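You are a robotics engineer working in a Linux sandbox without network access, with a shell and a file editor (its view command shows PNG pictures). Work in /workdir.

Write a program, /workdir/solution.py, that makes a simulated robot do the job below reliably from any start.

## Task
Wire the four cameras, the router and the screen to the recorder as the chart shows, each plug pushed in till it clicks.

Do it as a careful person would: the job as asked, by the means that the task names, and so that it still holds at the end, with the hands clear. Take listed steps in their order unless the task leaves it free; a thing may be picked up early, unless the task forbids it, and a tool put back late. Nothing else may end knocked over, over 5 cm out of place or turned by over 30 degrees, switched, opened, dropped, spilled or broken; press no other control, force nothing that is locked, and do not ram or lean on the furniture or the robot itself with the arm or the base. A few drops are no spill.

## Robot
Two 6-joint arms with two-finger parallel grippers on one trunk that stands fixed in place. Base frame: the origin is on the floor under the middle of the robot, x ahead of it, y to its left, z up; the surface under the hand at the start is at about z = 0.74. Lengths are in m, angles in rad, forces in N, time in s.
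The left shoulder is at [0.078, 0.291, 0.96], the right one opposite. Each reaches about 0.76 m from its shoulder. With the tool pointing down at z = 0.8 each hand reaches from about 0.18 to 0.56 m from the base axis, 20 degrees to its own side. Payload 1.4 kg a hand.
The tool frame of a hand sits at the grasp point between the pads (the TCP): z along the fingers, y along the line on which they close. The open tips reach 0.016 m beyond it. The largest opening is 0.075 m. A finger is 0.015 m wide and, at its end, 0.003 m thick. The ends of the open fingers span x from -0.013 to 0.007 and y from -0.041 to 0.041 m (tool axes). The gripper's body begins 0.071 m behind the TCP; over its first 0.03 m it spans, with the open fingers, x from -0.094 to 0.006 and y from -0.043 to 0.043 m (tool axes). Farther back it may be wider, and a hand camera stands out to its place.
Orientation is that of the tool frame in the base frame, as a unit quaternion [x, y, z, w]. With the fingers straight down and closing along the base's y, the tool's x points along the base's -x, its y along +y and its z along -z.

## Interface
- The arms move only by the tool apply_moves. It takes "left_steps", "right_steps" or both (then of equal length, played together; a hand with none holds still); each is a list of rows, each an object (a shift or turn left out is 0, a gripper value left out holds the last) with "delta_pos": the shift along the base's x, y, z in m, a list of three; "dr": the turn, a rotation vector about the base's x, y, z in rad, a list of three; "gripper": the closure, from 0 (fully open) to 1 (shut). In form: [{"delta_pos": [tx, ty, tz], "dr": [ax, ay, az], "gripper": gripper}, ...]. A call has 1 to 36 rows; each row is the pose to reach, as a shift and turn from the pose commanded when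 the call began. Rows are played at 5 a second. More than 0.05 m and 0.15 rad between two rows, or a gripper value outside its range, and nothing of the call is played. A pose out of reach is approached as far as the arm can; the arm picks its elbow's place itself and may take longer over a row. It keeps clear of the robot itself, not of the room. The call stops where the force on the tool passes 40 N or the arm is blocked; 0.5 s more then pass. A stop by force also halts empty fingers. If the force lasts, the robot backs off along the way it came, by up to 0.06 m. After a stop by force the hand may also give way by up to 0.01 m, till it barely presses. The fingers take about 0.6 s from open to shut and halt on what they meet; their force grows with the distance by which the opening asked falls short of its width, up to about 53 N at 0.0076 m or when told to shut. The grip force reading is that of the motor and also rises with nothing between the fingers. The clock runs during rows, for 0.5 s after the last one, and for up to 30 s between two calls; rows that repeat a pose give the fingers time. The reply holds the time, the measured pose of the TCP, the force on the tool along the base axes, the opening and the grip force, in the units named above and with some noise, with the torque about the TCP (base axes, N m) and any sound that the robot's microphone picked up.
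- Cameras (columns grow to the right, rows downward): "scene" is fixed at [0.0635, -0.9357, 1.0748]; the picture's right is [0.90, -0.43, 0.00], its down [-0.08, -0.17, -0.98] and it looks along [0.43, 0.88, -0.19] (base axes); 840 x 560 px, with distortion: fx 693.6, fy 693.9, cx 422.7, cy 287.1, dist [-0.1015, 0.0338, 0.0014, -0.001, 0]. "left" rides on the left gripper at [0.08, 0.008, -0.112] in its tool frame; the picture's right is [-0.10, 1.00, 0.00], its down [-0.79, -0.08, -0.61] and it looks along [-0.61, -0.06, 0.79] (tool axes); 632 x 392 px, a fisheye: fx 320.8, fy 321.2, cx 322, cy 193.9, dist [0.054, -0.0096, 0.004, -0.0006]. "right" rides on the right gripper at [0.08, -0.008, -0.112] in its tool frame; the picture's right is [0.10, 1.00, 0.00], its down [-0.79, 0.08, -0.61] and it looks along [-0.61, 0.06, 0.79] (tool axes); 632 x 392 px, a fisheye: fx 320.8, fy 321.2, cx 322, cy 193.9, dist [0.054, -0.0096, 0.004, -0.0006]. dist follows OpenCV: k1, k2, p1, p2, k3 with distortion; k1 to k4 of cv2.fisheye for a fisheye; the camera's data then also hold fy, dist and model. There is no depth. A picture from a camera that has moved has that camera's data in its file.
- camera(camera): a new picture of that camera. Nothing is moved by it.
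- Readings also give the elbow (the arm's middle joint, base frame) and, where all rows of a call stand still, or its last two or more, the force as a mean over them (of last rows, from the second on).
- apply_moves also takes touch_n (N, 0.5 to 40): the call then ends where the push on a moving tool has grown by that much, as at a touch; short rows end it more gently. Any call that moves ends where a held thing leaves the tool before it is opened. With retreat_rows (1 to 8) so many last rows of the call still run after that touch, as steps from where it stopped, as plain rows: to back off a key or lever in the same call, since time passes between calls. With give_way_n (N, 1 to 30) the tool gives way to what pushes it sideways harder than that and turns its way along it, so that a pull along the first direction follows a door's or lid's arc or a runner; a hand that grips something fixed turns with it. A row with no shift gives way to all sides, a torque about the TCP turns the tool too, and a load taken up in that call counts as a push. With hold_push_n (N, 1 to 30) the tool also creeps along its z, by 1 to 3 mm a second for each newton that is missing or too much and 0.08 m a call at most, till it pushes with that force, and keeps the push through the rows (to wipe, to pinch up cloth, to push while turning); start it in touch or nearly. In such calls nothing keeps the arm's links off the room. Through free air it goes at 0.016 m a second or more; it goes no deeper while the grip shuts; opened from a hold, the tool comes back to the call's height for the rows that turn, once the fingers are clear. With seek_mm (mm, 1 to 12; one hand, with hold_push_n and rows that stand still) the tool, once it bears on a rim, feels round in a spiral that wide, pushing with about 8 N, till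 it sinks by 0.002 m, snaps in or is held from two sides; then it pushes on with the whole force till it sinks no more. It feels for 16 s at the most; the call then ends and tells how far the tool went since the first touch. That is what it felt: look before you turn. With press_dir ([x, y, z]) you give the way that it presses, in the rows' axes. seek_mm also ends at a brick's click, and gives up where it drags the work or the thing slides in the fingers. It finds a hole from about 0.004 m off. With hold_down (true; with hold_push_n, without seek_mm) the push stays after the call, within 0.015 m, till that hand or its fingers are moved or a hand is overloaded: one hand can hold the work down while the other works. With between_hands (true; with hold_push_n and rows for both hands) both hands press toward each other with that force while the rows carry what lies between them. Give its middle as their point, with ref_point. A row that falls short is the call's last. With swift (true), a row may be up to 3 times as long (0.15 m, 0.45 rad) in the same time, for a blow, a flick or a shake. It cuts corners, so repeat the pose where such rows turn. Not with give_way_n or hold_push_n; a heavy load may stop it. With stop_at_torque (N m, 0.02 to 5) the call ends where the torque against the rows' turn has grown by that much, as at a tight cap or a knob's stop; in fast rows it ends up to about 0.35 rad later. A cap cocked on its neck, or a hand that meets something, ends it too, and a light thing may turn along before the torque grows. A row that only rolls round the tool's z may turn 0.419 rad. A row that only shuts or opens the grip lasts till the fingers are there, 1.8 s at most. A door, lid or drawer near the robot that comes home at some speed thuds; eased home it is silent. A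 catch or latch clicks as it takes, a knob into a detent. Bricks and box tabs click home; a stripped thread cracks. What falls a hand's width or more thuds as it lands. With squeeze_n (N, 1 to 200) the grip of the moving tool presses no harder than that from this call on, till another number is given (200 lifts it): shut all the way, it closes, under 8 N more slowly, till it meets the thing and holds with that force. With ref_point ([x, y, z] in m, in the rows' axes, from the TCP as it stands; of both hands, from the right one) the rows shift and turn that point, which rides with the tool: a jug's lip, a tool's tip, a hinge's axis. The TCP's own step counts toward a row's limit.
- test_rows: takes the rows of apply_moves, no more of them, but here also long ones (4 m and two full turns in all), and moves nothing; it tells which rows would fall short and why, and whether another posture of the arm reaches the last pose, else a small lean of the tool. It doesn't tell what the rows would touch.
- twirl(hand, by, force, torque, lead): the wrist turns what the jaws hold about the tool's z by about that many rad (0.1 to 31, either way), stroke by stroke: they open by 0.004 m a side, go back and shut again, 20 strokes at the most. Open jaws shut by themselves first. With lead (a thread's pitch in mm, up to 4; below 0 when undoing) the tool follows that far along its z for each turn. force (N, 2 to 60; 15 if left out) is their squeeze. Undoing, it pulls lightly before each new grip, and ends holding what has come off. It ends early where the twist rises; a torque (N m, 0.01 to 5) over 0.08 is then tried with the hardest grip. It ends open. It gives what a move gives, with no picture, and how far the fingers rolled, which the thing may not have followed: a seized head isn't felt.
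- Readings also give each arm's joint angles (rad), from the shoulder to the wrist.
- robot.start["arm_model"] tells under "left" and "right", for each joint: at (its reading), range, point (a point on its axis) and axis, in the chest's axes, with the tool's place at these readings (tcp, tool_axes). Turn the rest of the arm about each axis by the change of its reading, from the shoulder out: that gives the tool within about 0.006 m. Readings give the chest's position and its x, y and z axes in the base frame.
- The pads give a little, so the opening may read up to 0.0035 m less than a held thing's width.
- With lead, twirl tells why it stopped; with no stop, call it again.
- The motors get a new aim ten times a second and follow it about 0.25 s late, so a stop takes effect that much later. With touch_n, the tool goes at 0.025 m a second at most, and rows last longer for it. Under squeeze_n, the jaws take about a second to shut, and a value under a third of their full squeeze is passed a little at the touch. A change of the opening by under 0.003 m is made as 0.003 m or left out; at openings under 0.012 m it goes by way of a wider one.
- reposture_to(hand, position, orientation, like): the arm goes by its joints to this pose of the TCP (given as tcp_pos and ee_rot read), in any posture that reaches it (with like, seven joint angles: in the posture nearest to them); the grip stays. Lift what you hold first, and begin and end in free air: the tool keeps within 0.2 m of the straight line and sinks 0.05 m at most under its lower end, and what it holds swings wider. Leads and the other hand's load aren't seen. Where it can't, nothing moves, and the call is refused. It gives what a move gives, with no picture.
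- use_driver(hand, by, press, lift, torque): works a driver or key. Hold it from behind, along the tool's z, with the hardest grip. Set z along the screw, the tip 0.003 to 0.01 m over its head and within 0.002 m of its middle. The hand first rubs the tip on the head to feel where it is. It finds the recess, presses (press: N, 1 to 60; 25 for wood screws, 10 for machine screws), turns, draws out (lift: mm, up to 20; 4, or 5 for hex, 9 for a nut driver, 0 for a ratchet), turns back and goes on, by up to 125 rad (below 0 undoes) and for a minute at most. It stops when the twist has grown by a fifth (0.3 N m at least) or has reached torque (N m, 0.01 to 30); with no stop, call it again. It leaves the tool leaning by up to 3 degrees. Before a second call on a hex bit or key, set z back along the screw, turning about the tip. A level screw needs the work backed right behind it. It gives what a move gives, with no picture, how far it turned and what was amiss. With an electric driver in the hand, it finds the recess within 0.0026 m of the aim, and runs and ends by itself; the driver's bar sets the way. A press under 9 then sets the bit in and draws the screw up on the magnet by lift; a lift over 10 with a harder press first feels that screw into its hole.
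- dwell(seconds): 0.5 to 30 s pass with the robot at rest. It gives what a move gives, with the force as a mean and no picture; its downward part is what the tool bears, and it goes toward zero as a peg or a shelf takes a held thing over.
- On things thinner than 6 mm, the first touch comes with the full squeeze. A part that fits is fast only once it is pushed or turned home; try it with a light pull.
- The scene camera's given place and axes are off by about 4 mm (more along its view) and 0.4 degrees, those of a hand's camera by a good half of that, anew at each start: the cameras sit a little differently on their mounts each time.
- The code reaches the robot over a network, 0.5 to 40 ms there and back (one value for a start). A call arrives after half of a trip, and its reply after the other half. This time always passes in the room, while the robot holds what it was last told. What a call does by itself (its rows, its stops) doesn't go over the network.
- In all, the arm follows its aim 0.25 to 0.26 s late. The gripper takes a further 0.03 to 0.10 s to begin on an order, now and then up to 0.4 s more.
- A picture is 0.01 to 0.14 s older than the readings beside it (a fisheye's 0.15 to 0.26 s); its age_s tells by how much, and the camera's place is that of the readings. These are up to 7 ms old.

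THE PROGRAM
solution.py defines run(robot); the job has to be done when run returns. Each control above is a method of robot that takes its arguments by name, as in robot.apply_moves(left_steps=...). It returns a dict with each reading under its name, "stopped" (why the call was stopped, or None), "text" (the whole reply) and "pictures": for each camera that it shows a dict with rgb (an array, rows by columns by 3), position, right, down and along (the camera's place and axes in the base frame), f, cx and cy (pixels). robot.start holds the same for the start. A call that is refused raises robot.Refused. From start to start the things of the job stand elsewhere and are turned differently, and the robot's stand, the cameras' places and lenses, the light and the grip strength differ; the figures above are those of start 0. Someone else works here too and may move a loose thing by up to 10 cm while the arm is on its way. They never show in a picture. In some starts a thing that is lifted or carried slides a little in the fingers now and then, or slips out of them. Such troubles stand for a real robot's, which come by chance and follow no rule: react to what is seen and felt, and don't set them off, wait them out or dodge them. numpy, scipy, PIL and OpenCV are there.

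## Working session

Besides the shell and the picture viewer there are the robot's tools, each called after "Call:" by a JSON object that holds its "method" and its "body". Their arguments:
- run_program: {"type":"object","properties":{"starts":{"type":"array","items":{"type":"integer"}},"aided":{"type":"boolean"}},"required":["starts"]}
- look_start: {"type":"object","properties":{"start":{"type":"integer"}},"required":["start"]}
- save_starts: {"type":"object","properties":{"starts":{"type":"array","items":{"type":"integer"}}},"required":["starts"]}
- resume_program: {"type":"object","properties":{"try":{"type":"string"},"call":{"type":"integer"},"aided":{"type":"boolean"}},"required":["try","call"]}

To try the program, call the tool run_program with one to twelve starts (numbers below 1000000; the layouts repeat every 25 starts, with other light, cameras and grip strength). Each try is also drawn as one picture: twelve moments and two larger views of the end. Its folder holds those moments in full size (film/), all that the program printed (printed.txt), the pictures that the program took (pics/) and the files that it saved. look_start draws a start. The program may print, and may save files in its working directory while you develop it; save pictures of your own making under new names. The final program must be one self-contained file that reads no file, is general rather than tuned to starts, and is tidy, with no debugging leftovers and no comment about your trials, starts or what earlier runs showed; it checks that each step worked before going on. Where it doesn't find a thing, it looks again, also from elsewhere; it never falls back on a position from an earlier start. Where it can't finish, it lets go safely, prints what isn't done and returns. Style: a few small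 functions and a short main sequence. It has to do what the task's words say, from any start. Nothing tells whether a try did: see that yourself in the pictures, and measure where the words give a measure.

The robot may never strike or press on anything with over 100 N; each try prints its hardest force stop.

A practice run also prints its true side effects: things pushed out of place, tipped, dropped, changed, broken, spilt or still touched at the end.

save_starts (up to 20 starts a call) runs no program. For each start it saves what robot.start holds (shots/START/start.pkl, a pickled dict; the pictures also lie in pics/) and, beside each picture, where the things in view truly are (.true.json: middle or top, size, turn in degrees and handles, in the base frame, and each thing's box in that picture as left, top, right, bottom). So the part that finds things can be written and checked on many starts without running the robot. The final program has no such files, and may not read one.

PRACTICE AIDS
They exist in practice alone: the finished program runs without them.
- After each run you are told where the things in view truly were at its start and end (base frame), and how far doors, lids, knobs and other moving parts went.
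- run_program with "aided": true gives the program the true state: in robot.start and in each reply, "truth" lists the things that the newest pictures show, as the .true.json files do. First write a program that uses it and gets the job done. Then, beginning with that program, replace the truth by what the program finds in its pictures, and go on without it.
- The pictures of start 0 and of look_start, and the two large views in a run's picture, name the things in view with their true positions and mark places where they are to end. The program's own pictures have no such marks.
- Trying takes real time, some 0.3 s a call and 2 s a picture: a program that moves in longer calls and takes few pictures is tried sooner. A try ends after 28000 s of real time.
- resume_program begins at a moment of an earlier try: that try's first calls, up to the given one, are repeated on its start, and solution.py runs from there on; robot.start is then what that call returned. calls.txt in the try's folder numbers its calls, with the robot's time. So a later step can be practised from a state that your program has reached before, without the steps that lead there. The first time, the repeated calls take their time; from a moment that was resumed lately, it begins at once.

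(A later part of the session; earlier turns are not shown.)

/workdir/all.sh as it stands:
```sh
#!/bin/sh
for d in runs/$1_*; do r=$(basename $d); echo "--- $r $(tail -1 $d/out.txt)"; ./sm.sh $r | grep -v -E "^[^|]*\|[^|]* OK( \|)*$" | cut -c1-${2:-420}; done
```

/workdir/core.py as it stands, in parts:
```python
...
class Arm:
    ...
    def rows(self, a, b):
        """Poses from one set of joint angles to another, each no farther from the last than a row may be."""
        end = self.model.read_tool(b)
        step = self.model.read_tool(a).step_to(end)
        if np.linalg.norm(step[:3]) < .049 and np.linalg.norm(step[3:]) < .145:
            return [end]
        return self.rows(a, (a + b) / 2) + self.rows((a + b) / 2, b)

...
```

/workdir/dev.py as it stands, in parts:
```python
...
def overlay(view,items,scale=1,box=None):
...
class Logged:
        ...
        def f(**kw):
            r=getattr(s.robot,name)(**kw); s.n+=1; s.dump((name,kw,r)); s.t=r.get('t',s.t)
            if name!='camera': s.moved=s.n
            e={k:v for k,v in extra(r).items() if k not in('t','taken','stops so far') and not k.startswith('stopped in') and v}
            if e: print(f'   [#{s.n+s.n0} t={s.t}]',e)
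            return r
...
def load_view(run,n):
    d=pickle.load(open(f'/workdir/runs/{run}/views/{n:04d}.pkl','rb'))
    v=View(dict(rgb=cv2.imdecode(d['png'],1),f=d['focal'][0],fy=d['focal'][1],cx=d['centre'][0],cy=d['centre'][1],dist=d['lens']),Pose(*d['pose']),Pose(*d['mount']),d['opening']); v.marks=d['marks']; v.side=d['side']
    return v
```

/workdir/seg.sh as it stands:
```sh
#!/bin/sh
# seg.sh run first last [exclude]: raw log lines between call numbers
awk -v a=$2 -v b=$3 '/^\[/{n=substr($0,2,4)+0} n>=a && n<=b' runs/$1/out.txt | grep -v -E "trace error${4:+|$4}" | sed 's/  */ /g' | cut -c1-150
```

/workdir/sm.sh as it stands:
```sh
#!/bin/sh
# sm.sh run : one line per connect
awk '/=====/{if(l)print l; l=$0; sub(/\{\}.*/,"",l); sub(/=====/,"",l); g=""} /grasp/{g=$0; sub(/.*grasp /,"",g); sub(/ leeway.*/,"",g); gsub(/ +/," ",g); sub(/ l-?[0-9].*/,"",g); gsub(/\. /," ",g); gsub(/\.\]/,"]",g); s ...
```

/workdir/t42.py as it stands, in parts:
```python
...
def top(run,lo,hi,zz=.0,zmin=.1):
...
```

```bash
cd /workdir; ./all.sh 036 700; grep -c HAULED runs/036_*/out.txt; grep -h "lead to" runs/036_*/out.txt | sort | uniq -c | sort -rn | head -40
```

```text
--- 036_start152 [ 676  974.6] END real 2958 cpu 72 missing set()
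[ 292  413.2]  7 ('green', '3')  |r[-247 -75] 88 q0.94 D 0 t0.68 R OK |l[-340 522] 135 q0.00 IND -262 t-0.25 rev |r[ 17 -174] -45 q0.00 IND -262 t0.00
--- 036_start158 [1356 2195.1] END real 7002 cpu 175 missing {'4'}
[ 251  360.4]  5 ('yellow', '2')  |r[-120 -145] 89 q0.71 IND -38 t0.25 L |r[-140 -18] 77 q0.88 D 0 t0.68 OK
[ 317  454.4]  6 ('yellow', 'YARD')  |r[-236 -31] 94 q0.76 IND 0 t0.25 L |l[-133 88] 12 q0.84 D 0 t0.76 R OK
[ 412  593.2]  7 ('green', '3')  |r[-180 -65] 75 q0.83 D 4 t0.68 OK |l[-225 596] 126 q0.00 IND -349 t0.25 !is_caught |l[ 32 531] 45 q0.00 IND -262 t0.25 !plug_back |l[203 385] 14 q0.00 IND -354 t0.25 !is_caught |[ 517 759.7] no grasp !is_caught
[ 527  777.8]  8 ('red', 'JETTY')  |l[-201 173] -116 q0.60 IND 4 t0.25 L |r[-162 128] -51 q0.82 D 0 t0.76 R OK
[ 630  936.8]  9 ('red', '4')  |l[-119 118] -157 q0.76 IND 9 t0.25 !plug_back |l[-154 66] -138 q0.68 IND -38 t0.25 !plug_back |l[-149 66] -148 q0.65 IND -4 t0.25 !lead_alone |l[-133 63] -155 q0.67 IND -38 t0.25 L |r[-62 22] -25 q0.55 D 0 t0.76 !plug_back |r[-67 24] -169 q0.58 IND 0 t-0.45 rev !lead_alone |l[-64 27] 7 q0.56 IND -49 t0.25 L
[ 975 1518.4]  12 ('red', '4')  |r[-53 15] -4 q0.76 D -4 t0.68 !was_seen |r[-52 15] -5 q0.72 D -4 t0.68 !was_seen |r[-52 15] -5 q0.75 D -4 t0.68 !was_seen |r[-51 15] -4 q0.74 D -4 t0.68 !the_fingers |r[-40 61] 46 q0.73 D -4 t0.68 !was_seen |r[-33 65] 46 q0.72 IND -94 t0.25 !plug_back |r[-69 11] 48 q0.66 D 9 t0.58 !is_caught
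[1191 1900.0]  13 ('red', '4')  |r[-82 1] 62 q0.65 IND -49 t0.25 L |l[-75 -45] -117 q0.70 IND 0 t0.25 !lead_alone |r[-36 -5] -27 q0.58 D -9 t0.58 !lead_alone
--- 036_start160 [ 602  885.0] END real 2396 cpu 66 missing set()
[ 322  471.9]  7 ('green', '3')  |r[-230 -65] 83 q0.96 D 0 t0.68 OK |l[-391 511] 159 q0.00 IND -262 t-0.25 rev |r[-427 -46] -159 q0.00 IND -262 t-0.25 rev
--- 036_start161 [ 590  867.1] END real 2559 cpu 64 missing set()
[ 299  429.4]  7 ('green', '3')  |r[-259 -33] 112 q0.90 D 0 t0.68 OK |l[-413 382] 159 q0.00 IND -307 t-0.25 rev |r[-505 79] 173 q0.00 IND -262 t0.25
[ 468  691.5]  10 ('blue', 'GATE')  |l[-193 138] -102 q0.73 D 0 t0.76 L |l[-190 133] -101 q0.78 D 0 t0.76 OK
--- 036_start163 [ 683 1018.8] END real 3115 cpu 73 missing set()
[ 320  460.8]  7 ('green', '3')  |l[-306 -42] -176 q0.63 D -4 t0.58 R OK |l[ -6 480] 45 q0.00 IND -273 t0.25 |r[-450 -67] -166 q0.00 IND -284 t-0.25 rev
[ 533  791.8]  10 ('blue', 'GATE')  |r[-174 -129] 87 q0.75 IND 0 t0.25 L |l[-190 6] 47 q0.96 D 0 t0.76 OK
--- 036_start165 [1283 2132.6] END real 6181 cpu 165 missing {'3'}
[ 296  420.8]  6 ('yellow', 'YARD')  |r[-154 -38] 141 q0.88 IND 0 t0.25 L |l[-145 59] -17 q0.82 D 0 t0.76 R OK
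[ 386  564.9]  7 ('green', '3')  |r[-147 104] 145 q0.73 D 4 t0.68 !was_seen |r[-149 101] 133 q0.75 D 4 t0.68 R F !it_should |r[-130 79] 91 q0.76 D -4 t0.68 !was_seen |r[-130 85] 91 q0.71 D 4 t0.68 !was_seen |r[-134 81] 82 q0.86 IND -49 t0.25 L |r[-156 79] 85 q0.60 D 0 t0.68 !lead_alone |r[-157 79] 105 q0.66 IND -49 t0.25 L |l[132 475] 14 q0.00 IND -262 t0.25 |r[-14 -86] -54 q0.00 IND -262 t0.25
[ 779 1193.2]  12 ('green', '3')  |r[-160 76] 107 q0.67 D 0 t0.68 !plug_back |r[-162 76] 110 q0.59 IND -48 t0.25 L |r[-150 85] 115 q0.82 D 4 t0.68 !lead_alone |r[-149 86] 108 q0.74 D 4 t0.68 !lead_alone |r[-147 85] 108 q0.85 D 4 t0.68 !lead_alone |r[-151 83] 92 q0.70 IND -50 t0.25 !lead_alone |r[-158 73] 91 q0.63 D 0 t0.68 !lead_alone
[ 892 1412.9]  13 ('green', '3')  |r[-151 83] 93 q0.72 IND -50 t0.25 !lead_alone |r[-149 80] 101 q0.76 D 4 t0.68 !was_seen |r[-167 72] 107 q0.75 IND -38 t0.25 L |r[-151 83] 111 q0.79 D 4 t0.68 !lead_alone |r[-148 84] 110 q0.83 D 4 t0.68 !lead_alone |r[-147 84] 111 q0.81 D 4 t0.68 !was_seen |r[-145 82] 110 q0.79 D 4 t0.68 !was_seen
[ 988 1606.0]  14 ('green', '3')  |r[-148 83] 99 q0.77 D 4 t0.68 !was_seen |r[-146 82] 107 q0.72 D 4 t0.68 !was_seen |r[-147 76] 95 q0.72 IND -50 t0.25 !lead_alone |r[-146 79] 100 q0.81 D 0 t0.68 !was_seen |r[-147 78] 97 q0.71 D 9 t0.58 R !plug_back |r[-67 46] 29 q0.73 D 0 t0.68 !was_seen |r[-81 13] 2 q0.79 D 0 t0.68 !was_seen
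[1148 1891.9]  15 ('green', '3')  |r[-83 58] 26 q0.55 IND -61 t0.25 L |r[-57 -12] -15 q0.72 D 0 t0.76 !was_seen |r[-61 -6] -12 q0.72 D -4 t0.68 !was_seen |r[-72 69] 26 q0.71 IND -106 t0.25 !plug_back |r[-54 114] 44 q0.77 D -4 t0.68 !was_seen
--- 036_start166 [1496 2137.1] END real 4430 cpu 120 missing {'GATE', '1'}
[ 302  437.2]  6 ('yellow', 'YARD')  |r[-27 -21] 4 q0.86 IND -108 t0.25 L |l[-118 69] 10 q0.95 D 0 t0.76 OK
[ 365  529.6]  7 ('green', '3')  |r[-254 -108] 110 q0.93 D 0 t0.58 OK |l[-75 567] 45 q0.00 IND -262 t0.25 |r[-360 -33] -135 q0.00 IND -261 t-0.25 rev
[ 474  704.5]  8 ('red', 'JETTY')  |r[-187 -58] 65 q0.63 D -4 t0.76 F L |r[-148 53] 41 q0.79 D 0 t0.76 OK
[ 633  926.5]  10 ('blue', 'GATE')  !in_sight !in_sight !in_sight !in_sight !in_sight !in_sight !in_sight
[ 815 1162.5]  11 ('blue', '1')  !in_sight !in_sight !in_sight !in_sight !in_sight !in_sight !in_sight
[1113 1595.4]  12 ('blue', 'GATE')  !in_sight !in_sight !in_sight !in_sight !in_sight !in_sight !in_sight
[1295 1837.8]  13 ('blue', '1')  !in_sight !in_sight !in_sight !in_sight !in_sight
--- 036_start168 [ 754 1103.7] END real 3420 cpu 77 missing set()
[ 267  389.7]  6 ('yellow', 'YARD')  |r[-200 72] 83 q0.87 IND 4 t0.25 L |l[-156 -7] -60 q0.74 D 0 t0.76 R OK
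[ 380  555.9]  7 ('green', '3')  |r[-250 -77] 85 q0.96 D 0 t0.68 OK |l[128 523] 27 q0.00 IND -262 t0.25 |r[-444 -64] -166 q0.00 IND -262 t-0.25 rev
[ 621  913.0]  11 ('blue', '1')  |l[-158 149] -33 q0.65 D 4 t0.68 R F L |l[-149 89] -57 q0.67 D 0 t0.68 OK
--- 036_start170 [ 662  980.0] END real 2806 cpu 75 missing set()
[ 311  444.8]  7 ('green', '3')  |r[-235 -48] 88 q0.93 D 0 t0.68 OK |l[-446 424] 159 q0.00 IND -262 t-0.00 rev !it_should |[ 387 561.4] no grasp !lead_alone |l[-300 749] 97 q0.00 IND -274 t0.25 !lead_alone |[ 419 616.4] no grasp |r[-397 -138] -135 q0.00 IND -261 t-0.25 rev
--- 036_start172 [ 696 1045.7] END real 3286 cpu 73 missing set()
[ 263  381.4]  6 ('yellow', 'YARD')  |r[-223 -124] 110 q0.79 IND 0 t0.25 L |l[-150 100] 38 q0.90 D 0 t0.76 OK
[ 333  483.9]  7 ('green', '3')  |r[-133 75] 94 q0.57 D 4 t0.68 R OK |l[-92 602] 54 q0.00 IND -323 t0.00 |r[ 60 -106] -14 q0.00 IND -262 t0.25
[ 582  874.5]  10 ('blue', 'GATE')  |r[-224 -61] 82 q0.96 IND 0 t0.25 L |l[-177 25] 1 q0.95 D 0 t0.76 OK
--- 036_start173 [1047 1573.8] END real 4387 cpu 116 missing set()
[ 234  333.5]  5 ('yellow', '2')  |r[-125 -144] 76 q0.88 D -4 t0.68 !plug_back |r[-143 -141] 80 q0.89 IND -38 t0.25 L |r[-155 -44] 58 q0.86 D 4 t0.68 !the_socket | re OK
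[ 406  588.2]  7 ('green', '3')  |r[-225 -61] 90 q0.87 D 0 t0.68 OK |l[-459 445] 159 q0.00 IND -262 t-0.25 rev |r[-474 -91] -159 q0.00 IND -262 t-0.25 rev
[ 546  801.8]  9 ('red', '4')  |r[ -25 -317] 25 q0.78 D 0 t0.68 !was_seen |r[ -29 -306] 18 q0.71 D -4 t0.68 !was_seen |r[ -29 -316] 27 q0.83 D -4 t0.68 !was_seen |r[ -30 -315] 29 q0.77 D 0 t0.68 !was_seen |r[ -30 -305] 20 q0.73 D -4 t0.68 !plug_back |r[-121 -175] 99 q0.82 IND -50 t0.25 L |r[-267 -274] 138 q0.94 D -4 t0.45 R OK
[ 819 1210.5]  14 ('red', 'JETTY')  | !the_socket |r[-117 -213] -53 q0.83 D 0 t0.76 R F L |r[-137 -268] -20 q0.73 D 0 t0.76 !plug_back |r[-145 -255] -15 q0.88 IND -38 t0.25 !lead_alone |r[-145 -250] -19 q0.78 D -4 t0.76 !plug_back |r[-144 -250] -16 q0.71 IND -48 t0.25 L |r[-189 -169] -23 q0.62 D 0 t0.76 OK
--- 036_start174 [ 986 1493.3] END real 4342 cpu 126 missing set()
[ 285  410.0]  6 ('yellow', 'YARD')  |r[-202 72] 82 q0.88 IND 0 t0.25 L |l[-78 95] 38 q0.93 D 0 t0.76 OK
[ 346  500.7]  7 ('green', '3')  |r[-236 -120] 86 q0.62 D 4 t0.68 OK |l[-267 628] 120 q0.00 IND -285 t0.25 |r[ -76 -273] -76 q0.00 IND -308 t-0.25 rev
[ 462  682.4]  8 ('red', 'JETTY')  |r[-158 -74] 94 q0.63 D 0 t0.76 r- F L |r[-124 -90] 61 q0.73 D 0 t0.76 F !plug_back |r[-123 -133] 28 q0.85 IND -38 t0.00 L |r[-99 -79] 11 q0.73 D 0 t0.76 R OK
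[ 759 1121.4]  11 ('blue', '1')  |l[-272 99] -106 q0.60 IND -50 t0.25 !lead_alone |l[-272 98] -103 q0.60 IND -50 t0.25 !lead_alone |l[-359 379] 159 q0.00 IND -240 t-0.25 rev !plug_back |l[-275 97] -104 q0.55 IND -98 t0.25 !lead_alone |l[-487 464] 159 q0.00 IND -314 t-0.00 rev L |l[-192 159] -115 q0.91 D -4 t0.68 OK
runs/036_start152/out.txt:2
runs/036_start158/out.txt:0
runs/036_start160/out.txt:2
runs/036_start161/out.txt:2
runs/036_start163/out.txt:2
runs/036_start165/out.txt:2
runs/036_start166/out.txt:2
runs/036_start168/out.txt:2
runs/036_start170/out.txt:2
runs/036_start172/out.txt:2
runs/036_start173/out.txt:2
runs/036_start174/out.txt:2
     14 green lead to 3: the plug is not where it was seen
     14 blue lead to GATE: the lead is not in sight
     12 blue lead to 1: the lead is not in sight
     10 green lead to 3: the fingers did not close on the lead alone
      8 red lead to 4: the plug is not where it was seen
      5 red lead to 4: a cord holds the plug back
      4 red lead to JETTY: a cord holds the plug back
      4 red lead to 4: the fingers did not close on the lead alone
      3 red lead to JETTY: the hand is caught
      3 red lead to JETTY: the fingers did not close on the lead alone
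      3 green lead to 3: a cord holds the plug back
      3 blue lead to 1: the fingers did not close on the lead alone
      1 yellow lead to 2: the plug sticks in the socket
      1 yellow lead to 2: a cord holds the plug back
      1 red lead to JETTY: the lead could not be laid where it should
      1 red lead to JETTY: no plug stands in the socket
      1 red lead to 4: the plug slipped out of the fingers
      1 red lead to 4: the hand is caught
      1 green lead to 3: the plug could not be laid where it should
      1 blue lead to 1: a cord holds the plug back
```

```bash
cd /workdir && cat t42.py; cat tv.py; cat dbg.py; ./seg.sh 036_start166 395 480 | cut -c1-200; ls runs/036_start166/dbg | grep scene
```

```text
# top-down maps incl. table edge: t42.py run:lo-hi ...
from dev import *
from dbg import rows
import glob
def top(run,lo,hi,zz=.0,zmin=.1):
    ns=[k for k in sorted(int(f[-8:-4]) for f in glob.glob(f'runs/{run}/views/*')) if lo<=k<=hi]
    x,y=np.meshgrid(np.arange(.02,-.46,-.002),np.arange(.6,-.6,-.002),indexing='ij'); P=np.dstack([x,y,x*0+zz]); im=np.zeros(P.shape,np.uint8); best=np.full(x.shape,0.)
    for n in ns:
        v=load_view(run,n)
        if v.pose.p[2]<zmin: continue
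        px=v.pixels(P); d=np.linalg.norm(P-v.pose.p,axis=2); w=v.pose.p[2]/d**3*(sample(v.clear,px)>.9); m=w>best; im[m]=sample(v.rgb,px)[m][:,::-1]; best=np.maximum(best,w)
    for xx in (-.3,-.35,-.4): im[int((.02-xx)/.002),::8]=(255,255,0)
    cv2.putText(im,f'{run} {lo}-{hi}',(3,22),0,.7,(0,255,0),2); return im
if __name__=='__main__':
    ims=[]
    for a in sys.argv[1:]:
        r,s=a.split(':'); lo,hi=map(int,s.split('-')); ims.append(top(r.replace('/','_start'),lo,hi))
    rows(ims,225)
# tv.py run n... : hand views (nearest at or before n), upright, small
from dev import *
from dbg import rows
import glob
run=sys.argv[1]; ns=sorted(int(f[-8:-4]) for f in glob.glob(f'runs/{run}/views/*')); ims=[]
want=[]
for a in sys.argv[2:]:
    if '-' in a: lo,hi=map(int,a.split('-')); want+=[k for k in ns if lo<=k<=hi]
    else: want.append(max(k for k in ns if k<=int(a)))
for n in want:
    v=load_view(run,n); im=overlay(v,[]); cv2.putText(im,f'{n} {v.side[0]}',(3,24),0,.9,(0,255,0),2); ims.append(im[60:] if 0 else im)
rows(ims,210 if len(ims)>12 else 260 if len(ims)>6 else 350)
import sys,glob,cv2,numpy as np
# dbg.py run first last [pattern] [height]
def rows(files,H=260,W=1700):
    out=[];cur=[];w=0
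    for f in files:
        im=cv2.imread(f) if isinstance(f,str) else f; im=cv2.resize(im,(im.shape[1]*H//im.shape[0],H),interpolation=cv2.INTER_AREA if H<im.shape[0] else cv2.INTER_CUBIC)
        if w+im.shape[1]>W and cur: out.append(np.hstack(cur)); cur=[];w=0
        cur.append(im); w+=im.shape[1]
    out.append(np.hstack(cur)); W=max(o.shape[1] for o in out)
    cv2.imwrite('/workdir/tmp/a.png',np.vstack([cv2.copyMakeBorder(o,0,0,0,W-o.shape[1],0) for o in out]))
if __name__=='__main__':
    a=sys.argv; pat=a[4] if len(a)>4 else ''
    fs=[f for f in sorted(glob.glob(f'/workdir/runs/{a[1]}/dbg/*')) if int(a[2])<=int(f.split('/')[-1][:4])<=int(a[3]) and any(p in f.split('/')[-1] for p in pat.split(','))]
    print(len(fs)); rows(fs[:40],int(a[5]) if len(a)>5 else 260)
[ 395 579.2] slip [-0.1 0. -0.3] marks 7 nose [ -4.6 -22.9 47. ]
[ 397 581.9] slip [-0.1 0. -0.3] marks 7 nose [ -3.6 -23. 45.9]
[ 398 585.0] enter True (0, 0.001) [ 2.7 -0.1 -0.8] [-6.2, -0.6, 2.4]
[ 399 585.0] slip [-0.3 -0. -0.5] marks 5 nose [ 2.8 -22.7 43.6]
[ 400 586.5] push 6 nose [ 4.9 -22.7 44.8] ang [ 0.1 0.2 -0. ] [-11.0, -2.2, -0.7]
[ 401 586.5] slip [ 0.1 -0. 0.3] marks 5 nose [ 4.9 -22.7 44.5]
[ 402 588.1] push 10 nose [ 6.5 -22.8 45.6] ang [-0.2 0. -0. ] [-9.5, 1.9, 0.5]
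[ 403 588.1] slip [-0. -0. -0.] marks 6 nose [ 7.5 -22.5 45. ]
[ 404 589.7] push 13 nose [ 7.4 -22.9 45.4] ang [-0.5 0.5 0.3] [-11.0, 1.2, 0.3]
[ 405 589.7] slip [-0. -0. -0.] marks 7 nose [ 7.9 -22.4 45. ]
[ 406 591.2] push 16 nose [ 7.6 -22.9 45.5] ang [-0.2 0.4 0. ] [-18.6, -0.8, 0.5]
[ 407 591.2] slip [-0. -0. -0.] marks 7 nose [ 7.8 -22.4 45.1]
 [#408 t=593.8] {'heard': 'snap'}
[ 408 593.8] push 16 nose [ 11.8 -22.4 44.2] ang [-0.1 -0.4 -0.2] [-23.8, -2.3, 0.7]
[ 409 595.4] push 0 nose [ 14.7 -23.1 43.1] ang [-0. 0.4 -0.1] [4.3, 2.9, -2.3]
[ 409 595.4] press True [14.7 -0.2 -1.9]
[ 411 598.5] let go 15.0 [-18.1 -24.4 88.9]
[ 412 598.5] PLUGGED 3
[ 414 601.8] spot red marks 6 ['[-160.6 138.9 6.4] -62 q0.61']
[ 416 604.3] spot red marks 11 ['[-161.2 138.8 6.5] -63 q0.57']
[ 418 607.3] spot red marks 7 ['[-161. 139.2 6.4] -61 q0.61', '[-177.1 131.1 6.6] -68 q0.57']
[ 420 609.8] spot red marks 12 ['[-176.7 132. 6.3] -69 q0.68', '[-161.1 139.4 6.5] -64 q0.64']
[ 423 616.2] middle left (-252+390j) -72
[ 423 616.2] open spot (-190+150j) room 36
[ 423 616.2] grasp l at [-75. 567.] 45 q0.00 IND -262 t0.25 l0 w0 o42 leeway 0.21 room 0.138 hazard 0.0
[ 425 619.7] spot red marks 2 []
[ 425 619.7] grasp l at [-75. 567.] 45 q0.00 IND -262 t0.25 l0 w0 o42 leeway 0.17 room 0.138 hazard 0.0
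[ 429 626.9] shut 0.0023 53.7 pad [-262.6 0.8 0.1] tilt 0.25 tipz 1.1
[ 434 635.3] hauling True [-168.8 473.6 312. ] 0.002 [-11. -4. -23. 23. -9. -3.]
[ 446 654.5] hauling True [-188.2 151.5 24. ] 0.002 [ 8. 10. -2. -3. -9. -10.]
[ 448 657.5] let go 22.1 [-187.6 147.6 59.9]
[ 448 657.5] HAULED left
[ 450 662.5] spot red marks 11 ['[-220.2 403.8 6.4] 85 q0.91', '[-157.8 415.8 6.4] 82 q0.91']
[ 453 669.8] middle right (-183+144j) 91
[ 453 669.8] open spot (-180-40j) room 69
[ 453 669.8] grasp r at [-360. -33.] -135 q0.00 IND -274 t-0.25 rev l0 w0 o22 leeway 1.05 room 0.057 hazard 13.3
[ 455 673.6] spot red marks 3 []
[ 455 673.6] grasp r at [-360. -33.] -135 q0.00 IND -261 t-0.25 rev l0 w0 o42 leeway 1.08 room 0.066 hazard 13.3
[ 458 679.4] shut 0.0032 54.3 pad [-261.8 -3.9 -1.6] tilt -0.24 tipz -0.4
[ 463 687.9] hauling True [-168. 53. 309.2] 0.0032 [ 6. -24. -7. 7. 8. 6.]
[ 472 701.4] hauling True [-180.3 -287.2 26.4] 0.0032 [ -5. 24. -12. -7. 11. 8.]
[ 474 704.5] let go 22.3 [-178.9 -287.8 62.7]
[ 474 704.5] HAULED right
[ 474 704.5] ===== 8 ('red', 'JETTY') {} resume at 474
[ 476 708.9] spot red marks 12 ['[-199.4 -25.7 6.5] 98 q0.74', '[-182.2 -48.3 6.6] 65 q0.68']
[ 478 711.3] spot red marks 11 ['[-182.1 -48.3 6.5] 65 q0.65']
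[ 480 713.5] spot red marks 11 ['[-181.7 -47.9 6.3] 66 q0.77']
[ 480 713.5] grasp r at [-182. -48.] 66 q0.77 D -4 t0.76 l0 w0 o24 leeway 0.51 room 0.098 hazard 4.0
0435_scene_high.jpg
0464_scene_high.jpg
```

```bash
cd /workdir && cat > t49.py <<'E'
# t49.py item...: 036/166:1-20 (map), 036/166@435 (dbg scene nearest), 036/166#425 (hand view)
from t42 import *
ims=[]
for a in sys.argv[1:]:
    if ':' in a: r,s=a.split(':'); lo,hi=map(int,s.split('-')); ims.append(top(r.replace('/','_start'),lo,hi))
    elif '@' in a:
        r,s=a.split('@'); fs=glob.glob(f"runs/{r.replace('/','_start')}/dbg/*scene*"); ims.append(min(fs,key=lambda f:abs(int(f.split('/')[-1][:4])-int(s))))
    else:
        r,s=a.split('#'); run=r.replace('/','_start'); ns=sorted(int(f[-8:-4]) for f in glob.glob(f'runs/{run}/views/*')); n=max(k for k in ns if k<=int(s))
        v=load_view(run,n); im=overlay(v,[]); cv2.putText(im,f'{r} {n} {v.side[0]}',(3,24),0,.9,(0,255,0),2); ims.append(im)
rows(ims,int(os.environ.get('H',300)))
E
python3 t49.py 036/166:1-20 036/166:413-425 036/166@435 036/166:449-455 036/166@464 036/166:475-480 036/166#425 036/166#455
```

```text
(no output)
```

View /workdir/tmp/a.png

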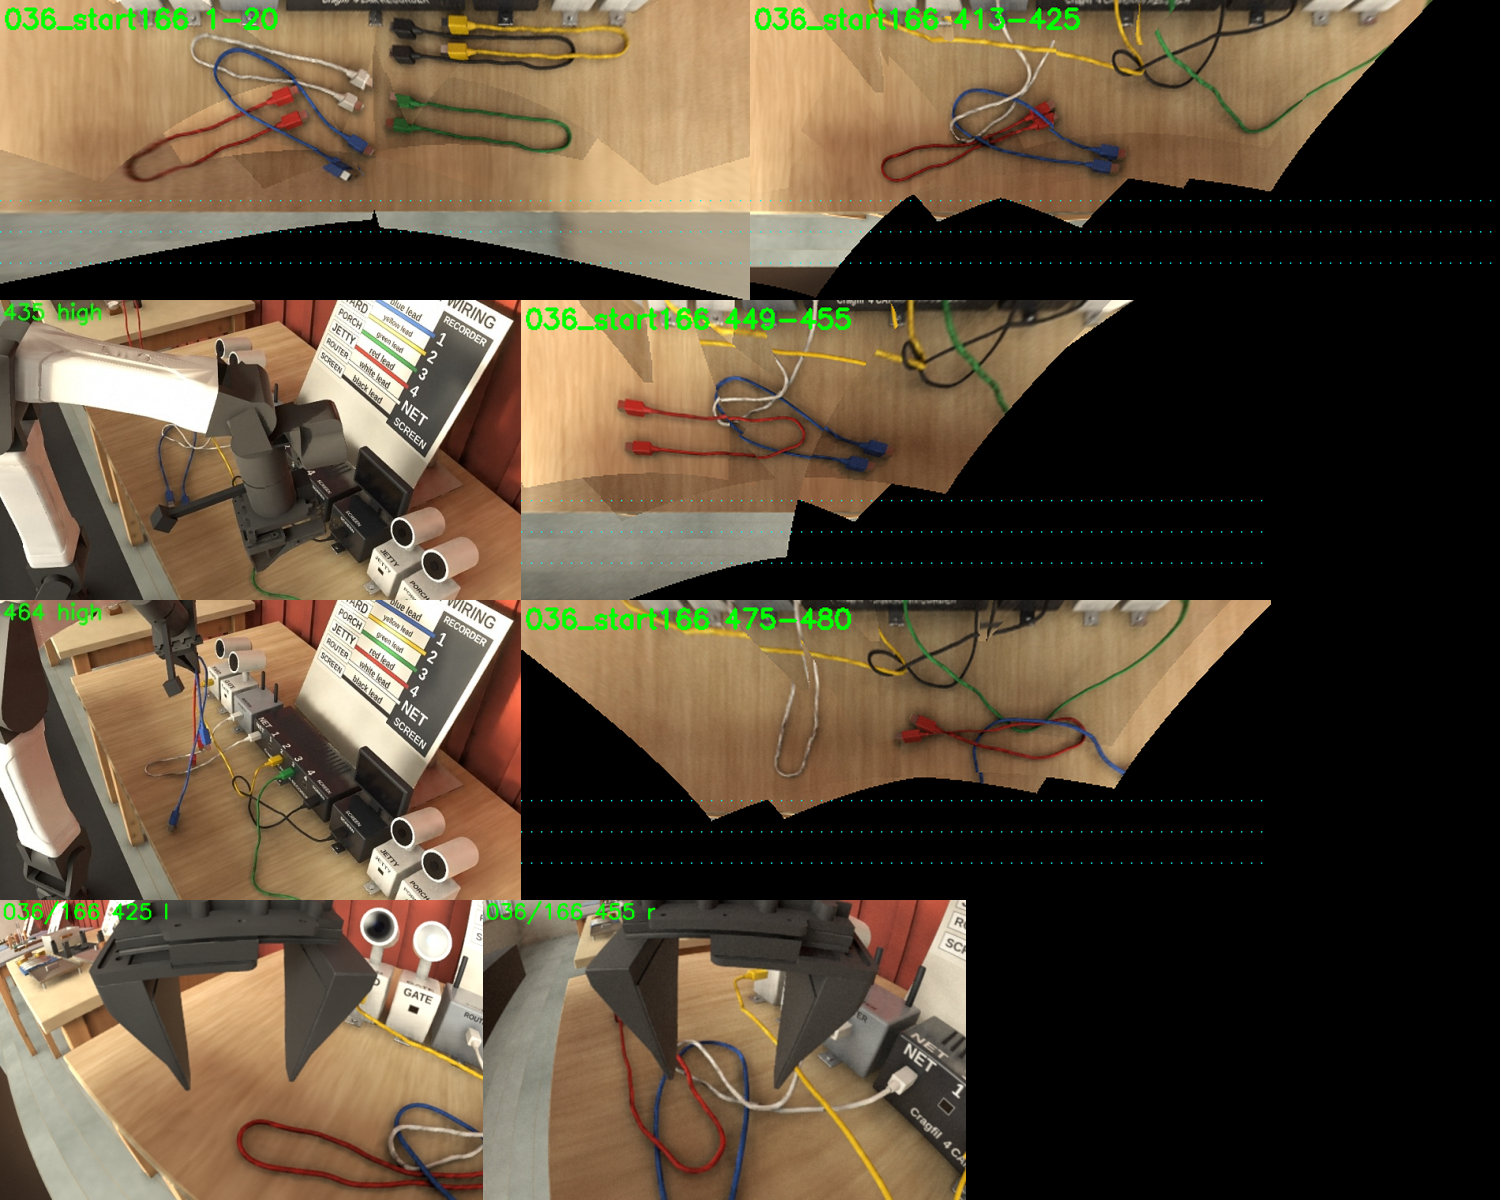

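```bash
cd /workdir && ./seg.sh 036_start158 455 530 | cut -c1-200 | grep -v "slip\|push"; python3 t49.py 036/158:1-20 036/158:455-470 036/158#468 036/158#487 036/158#502 036/158#517 036/165:1-20 036/165:296-302 036/165:386-396 036/165#392 036/165#396 036/165#400
```

```text
[ 457 660.4] middle left (-79+393j) -103
[ 457 660.4] open spot (-200+70j) room 25
[ 457 660.4] grasp l at [-225. 596.] 126 q0.00 IND -357 t0.25 l0 w0 o22 leeway 0.20 room 0.024 hazard 13.3
[ 459 664.2] spot red marks 0 []
[ 459 664.2] grasp l at [-225. 596.] 126 q0.00 IND -349 t0.25 l0 w0 o42 leeway 0.31 room 0.020 hazard 13.3
[ 463 671.2] shut 0.0034 59.8 pad [-349.1 92.9 -0. ] tilt 0.14 tipz 1.0
[ 466 676.5] off [ 2. 3. -6. -79. -5. 10.] [6.1, -2.8, -3.9] tcp [-149.7 348.7 106.4]
 [#467 t=677.7] {'stopped': 'stopped in row 4 (left hand): the force on the tool passed its limit at 49 N (the readings are from after the stop); the 
[ 467 677.7] off [ 16. 198. 94. -368. 72. 27.] [6.7, -2.6, -8.6] tcp [-127. 355. 146.7]
[ 467 677.7] setback the hand is caught
red lead to JETTY: the hand is caught
[ 468 680.5] off [ -1. -54. 20. 91. -17. -1.] [1.2, 0.0, 1.6] tcp [-146. 354.6 42.6]
[ 470 683.5] off [ 0. -38. -11. 46. -0. 0.] [0.0, -0.6, -2.3] tcp [-145.6 354.6 86.1]
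[ 470 683.5] let go 22.2 [-145.6 354.6 86.1]
[ 472 688.1] spot red marks 4 ['[-171.1 133.7 6.4] -88 q0.93']
[ 474 690.0] spot red marks 8 ['[-170.1 134.3 6.3] -88 q0.92', '[-124.6 222. 6.7] -54 q0.89']
[ 476 691.9] middle left (-145+354j) -91
[ 476 691.9] open spot (-200+20j) room 25
[ 476 691.9] grasp l at [ 32. 531.] 45 q0.00 IND -262 t0.25 l0 w0 o42 leeway 0.76 room 0.042 hazard 3.6
[ 478 695.0] spot red marks 2 []
[ 478 695.0] grasp l at [ 32. 531.] 45 q0.00 IND -262 t0.25 l0 w0 o42 leeway 0.63 room 0.042 hazard 1.2
[ 482 702.5] shut 0.003 60.0 pad [-261.7 2.1 0.2] tilt 0.25 tipz 1.2
[ 484 706.1] off [ 77. 17. -9. -151. -245. 85.] [15.7, -21.1, -10.0] tcp [-133.6 385.5 116.3]
[ 485 708.7] setback a cord holds the plug back
red lead to JETTY: a cord holds the plug back
[ 487 711.7] let go 22.2 [-155.3 345.9 62.2]
[ 489 714.2] spot red marks 9 ['[-168.5 137. 6.5] -100 q0.93', '[-125.3 177.2 6.5] -65 q0.81']
[ 491 716.1] middle left (-40+324j) -123
[ 491 716.1] open spot (-140+80j) room 35
[ 491 716.1] grasp l at [203. 385.] 14 q0.00 IND -342 t0.25 l0 w0 o42 leeway 0.64 room 0.030 hazard 13.3
[ 493 718.3] spot red marks 8 []
[ 493 718.3] grasp l at [203. 385.] 14 q0.00 IND -354 t0.25 l0 w0 o42 leeway 0.52 room 0.042 hazard 13.3
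[ 497 725.6] shut 0.003 59.8 pad [-352.5 19.6 1.2] tilt 0.25 tipz 1.4
[ 499 729.2] off [ 33. 7. -12. -127. -121. 47.] [8.1, -9.8, -8.5] tcp [-139.5 380.2 143.4]
 [#500 t=730.3] {'stopped': 'stopped in row 3 (left hand): the force on the tool passed its limit at 51 N (the readings are from after the stop); the 
[ 500 730.3] off [ 38. 220. 144. -457. -126. 55.] [4.9, -3.3, -6.6] tcp [-117.1 375.9 165.1]
[ 500 730.3] setback the hand is caught
red lead to JETTY: the hand is caught
[ 501 733.3] off [ -2. -57. 18. 103. 1. -1.] [-0.8, -1.5, 2.4] tcp [-137.7 378.3 43.3]
[ 503 736.3] off [ 0. -40. -15. 62. 0. -1.] [0.5, -0.8, -1.9] tcp [-139.1 379.5 87.7]
[ 503 736.3] let go 21.8 [-139.1 379.5 87.7]
[ 505 738.4] spot red marks 5 ['[-98.2 236.1 6.4] -45 q0.62', '[-197. 173.9 6.5] -130 q0.56']
[ 507 740.8] spot red marks 7 ['[-99.4 237.9 6.3] -53 q0.83']
[ 509 743.5] spot red marks 12 ['[-99.7 240.5 6.5] -57 q0.92', '[-194.6 178.7 6.7] -121 q0.65']
[ 512 750.7] spot red marks 10 ['[-100.2 244.4 6.6] -59 q0.88', '[-194.3 181.8 6.6] -123 q0.70']
[ 515 755.7] middle left (-22+336j) -135
[ 515 755.7] open spot (-170+110j) room 59
[ 515 755.7] grasp l at [226. 305.] -7 q0.00 IND -361 t0.25 l0 w0 o42 leeway 0.76 room 0.033 hazard 13.3
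[ 517 759.7] spot red marks 2 []
[ 517 759.7] no grasp
[ 521 766.5] shut 0.0023 60.2 pad [-360.6 -22.2 2.3] tilt 0.13 tipz 2.5
[ 523 770.1] off [ 41. -2. -12. -81. -151. 47.] [6.4, -10.6, -2.6] tcp [-149.6 366. 115.4]
 [#524 t=771.6] {'stopped': 'stopped in row 5 (left hand): the force on the tool passed its limit at 42 N (the readings are from after the stop); the 
[ 524 771.6] off [ 71. 133. 53. -297. -169. 76.] [5.6, -5.9, -7.7] tcp [-132. 354.1 181.1]
[ 524 771.6] setback the hand is caught
red lead to JETTY: the hand is caught
[ 525 774.8] off [ -8. -54. 18. 87. 10. -15.] [-0.3, -0.8, 2.2] tcp [-147.4 358.8 42.7]
[ 527 777.8] off [ 0. -35. -10. 47. 11. 0.] [0.3, 0.7, -2.6] tcp [-147.6 360.2 84.5]
[ 527 777.8] let go 21.8 [-147.6 360.2 84.5]
[ 527 777.8] ===== 8 ('red', 'JETTY') {} resume at 527
[ 529 781.4] spot red marks 11 ['[-199.9 174.2 6.3] -117 q0.90']
```

View /workdir/tmp/a.png

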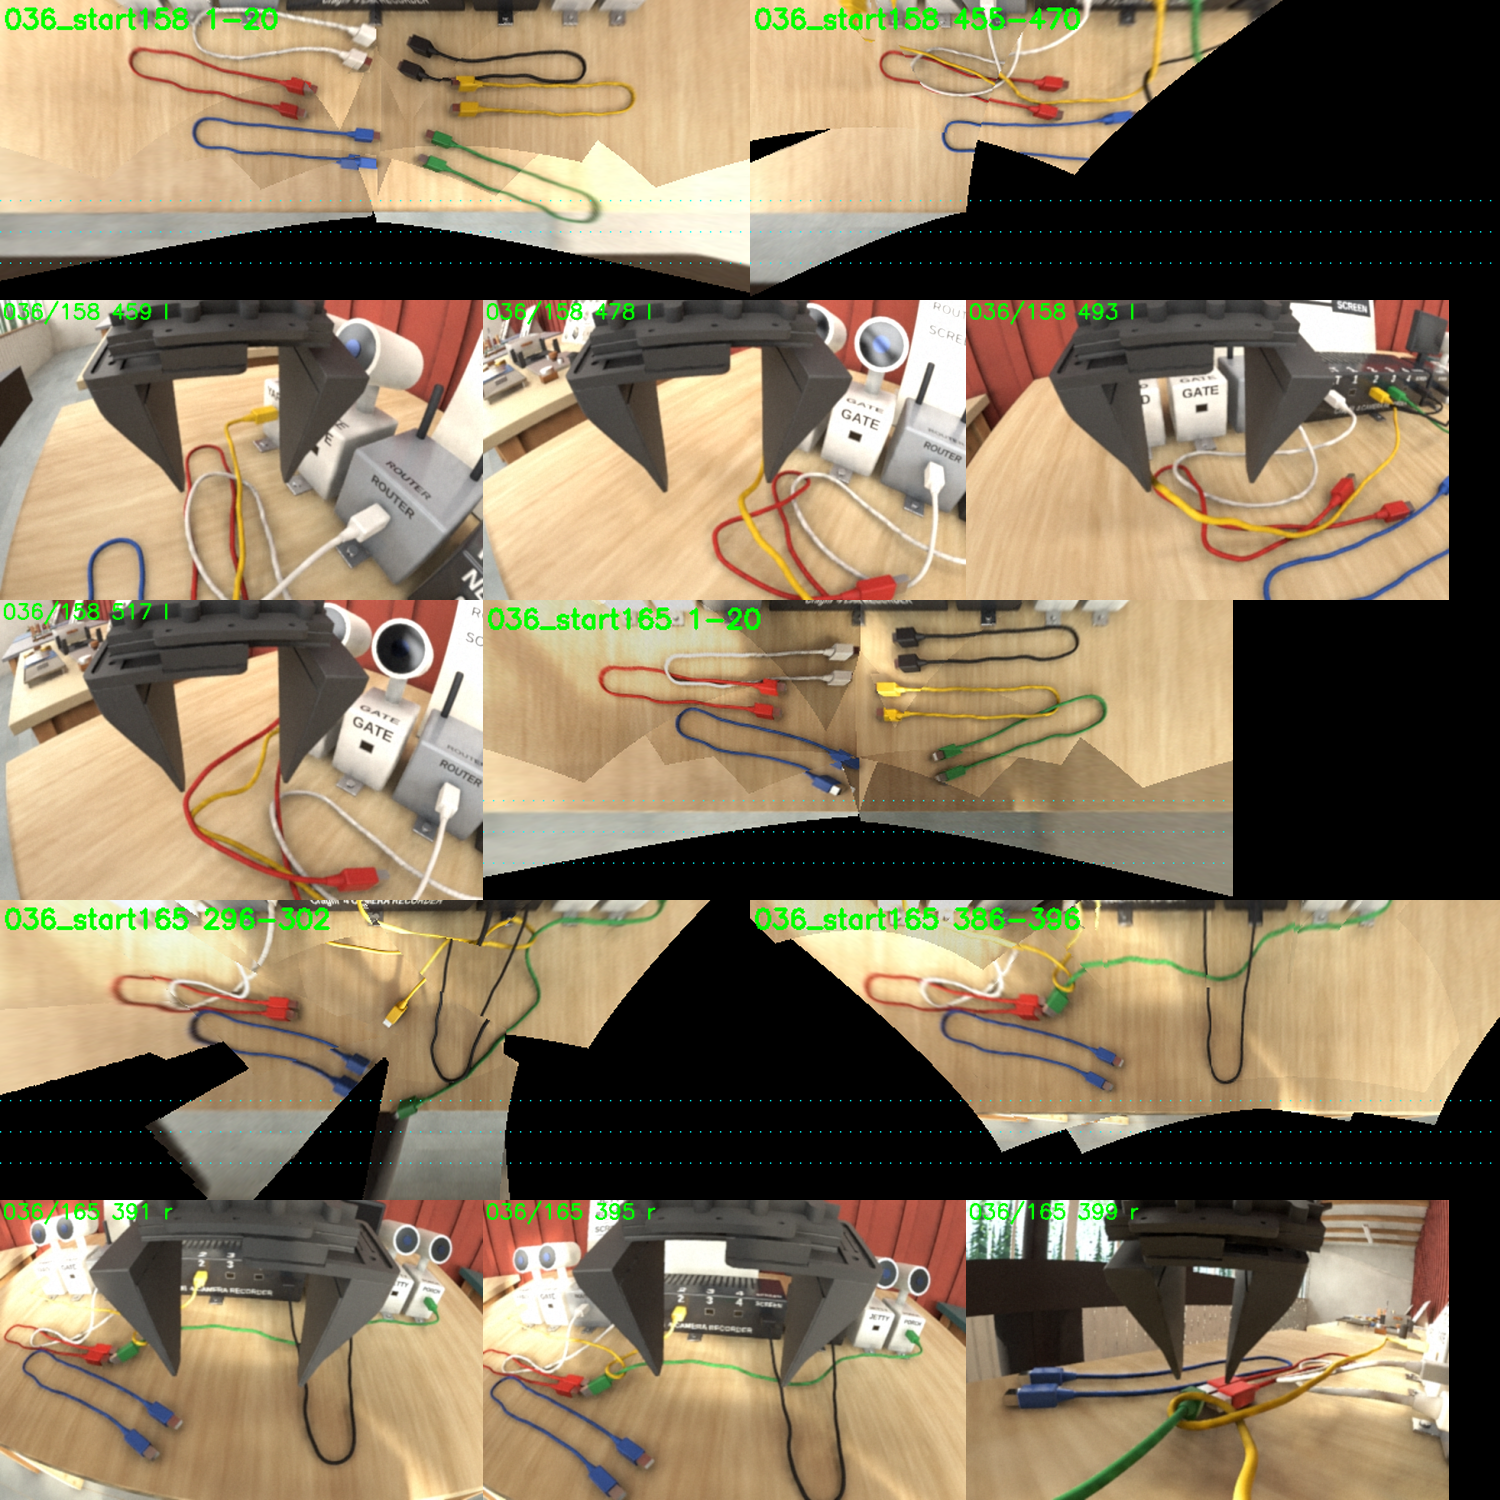

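```bash
cd /workdir && cat > t50.py <<'E'
from t42 import *
ims=[];seen={}
for d in sorted(glob.glob('runs/0[23]*_start*'),reverse=True):
    k=int(d.split('start')[1].split('_')[0])%25
    if k not in seen and os.path.exists(d+'/views/0009.pkl') or (k not in seen and len([f for f in glob.glob(d+'/views/001*')])>=3): seen[k]=d[5:]
for k in sorted(seen):
    im=top(seen[k],1,21)[10:185,85:500].copy(); cv2.putText(im,str(k),(3,165),0,.8,(0,0,255),2); ims.append(im)
print(seen); rows(ims,175)
E
python3 t50.py
```

```text
{24: '036_start174', 23: '036_start173', 22: '036_start172', 20: '036_start170', 18: '036_start168', 16: '036_start166', 15: '036_start165', 13: '036_start163', 11: '036_start161', 10: '036_start160', 8: '036_start158', 2: '036_start152', 1: '030_start101', 17: '027_start67', 14: '027_start64'}
```

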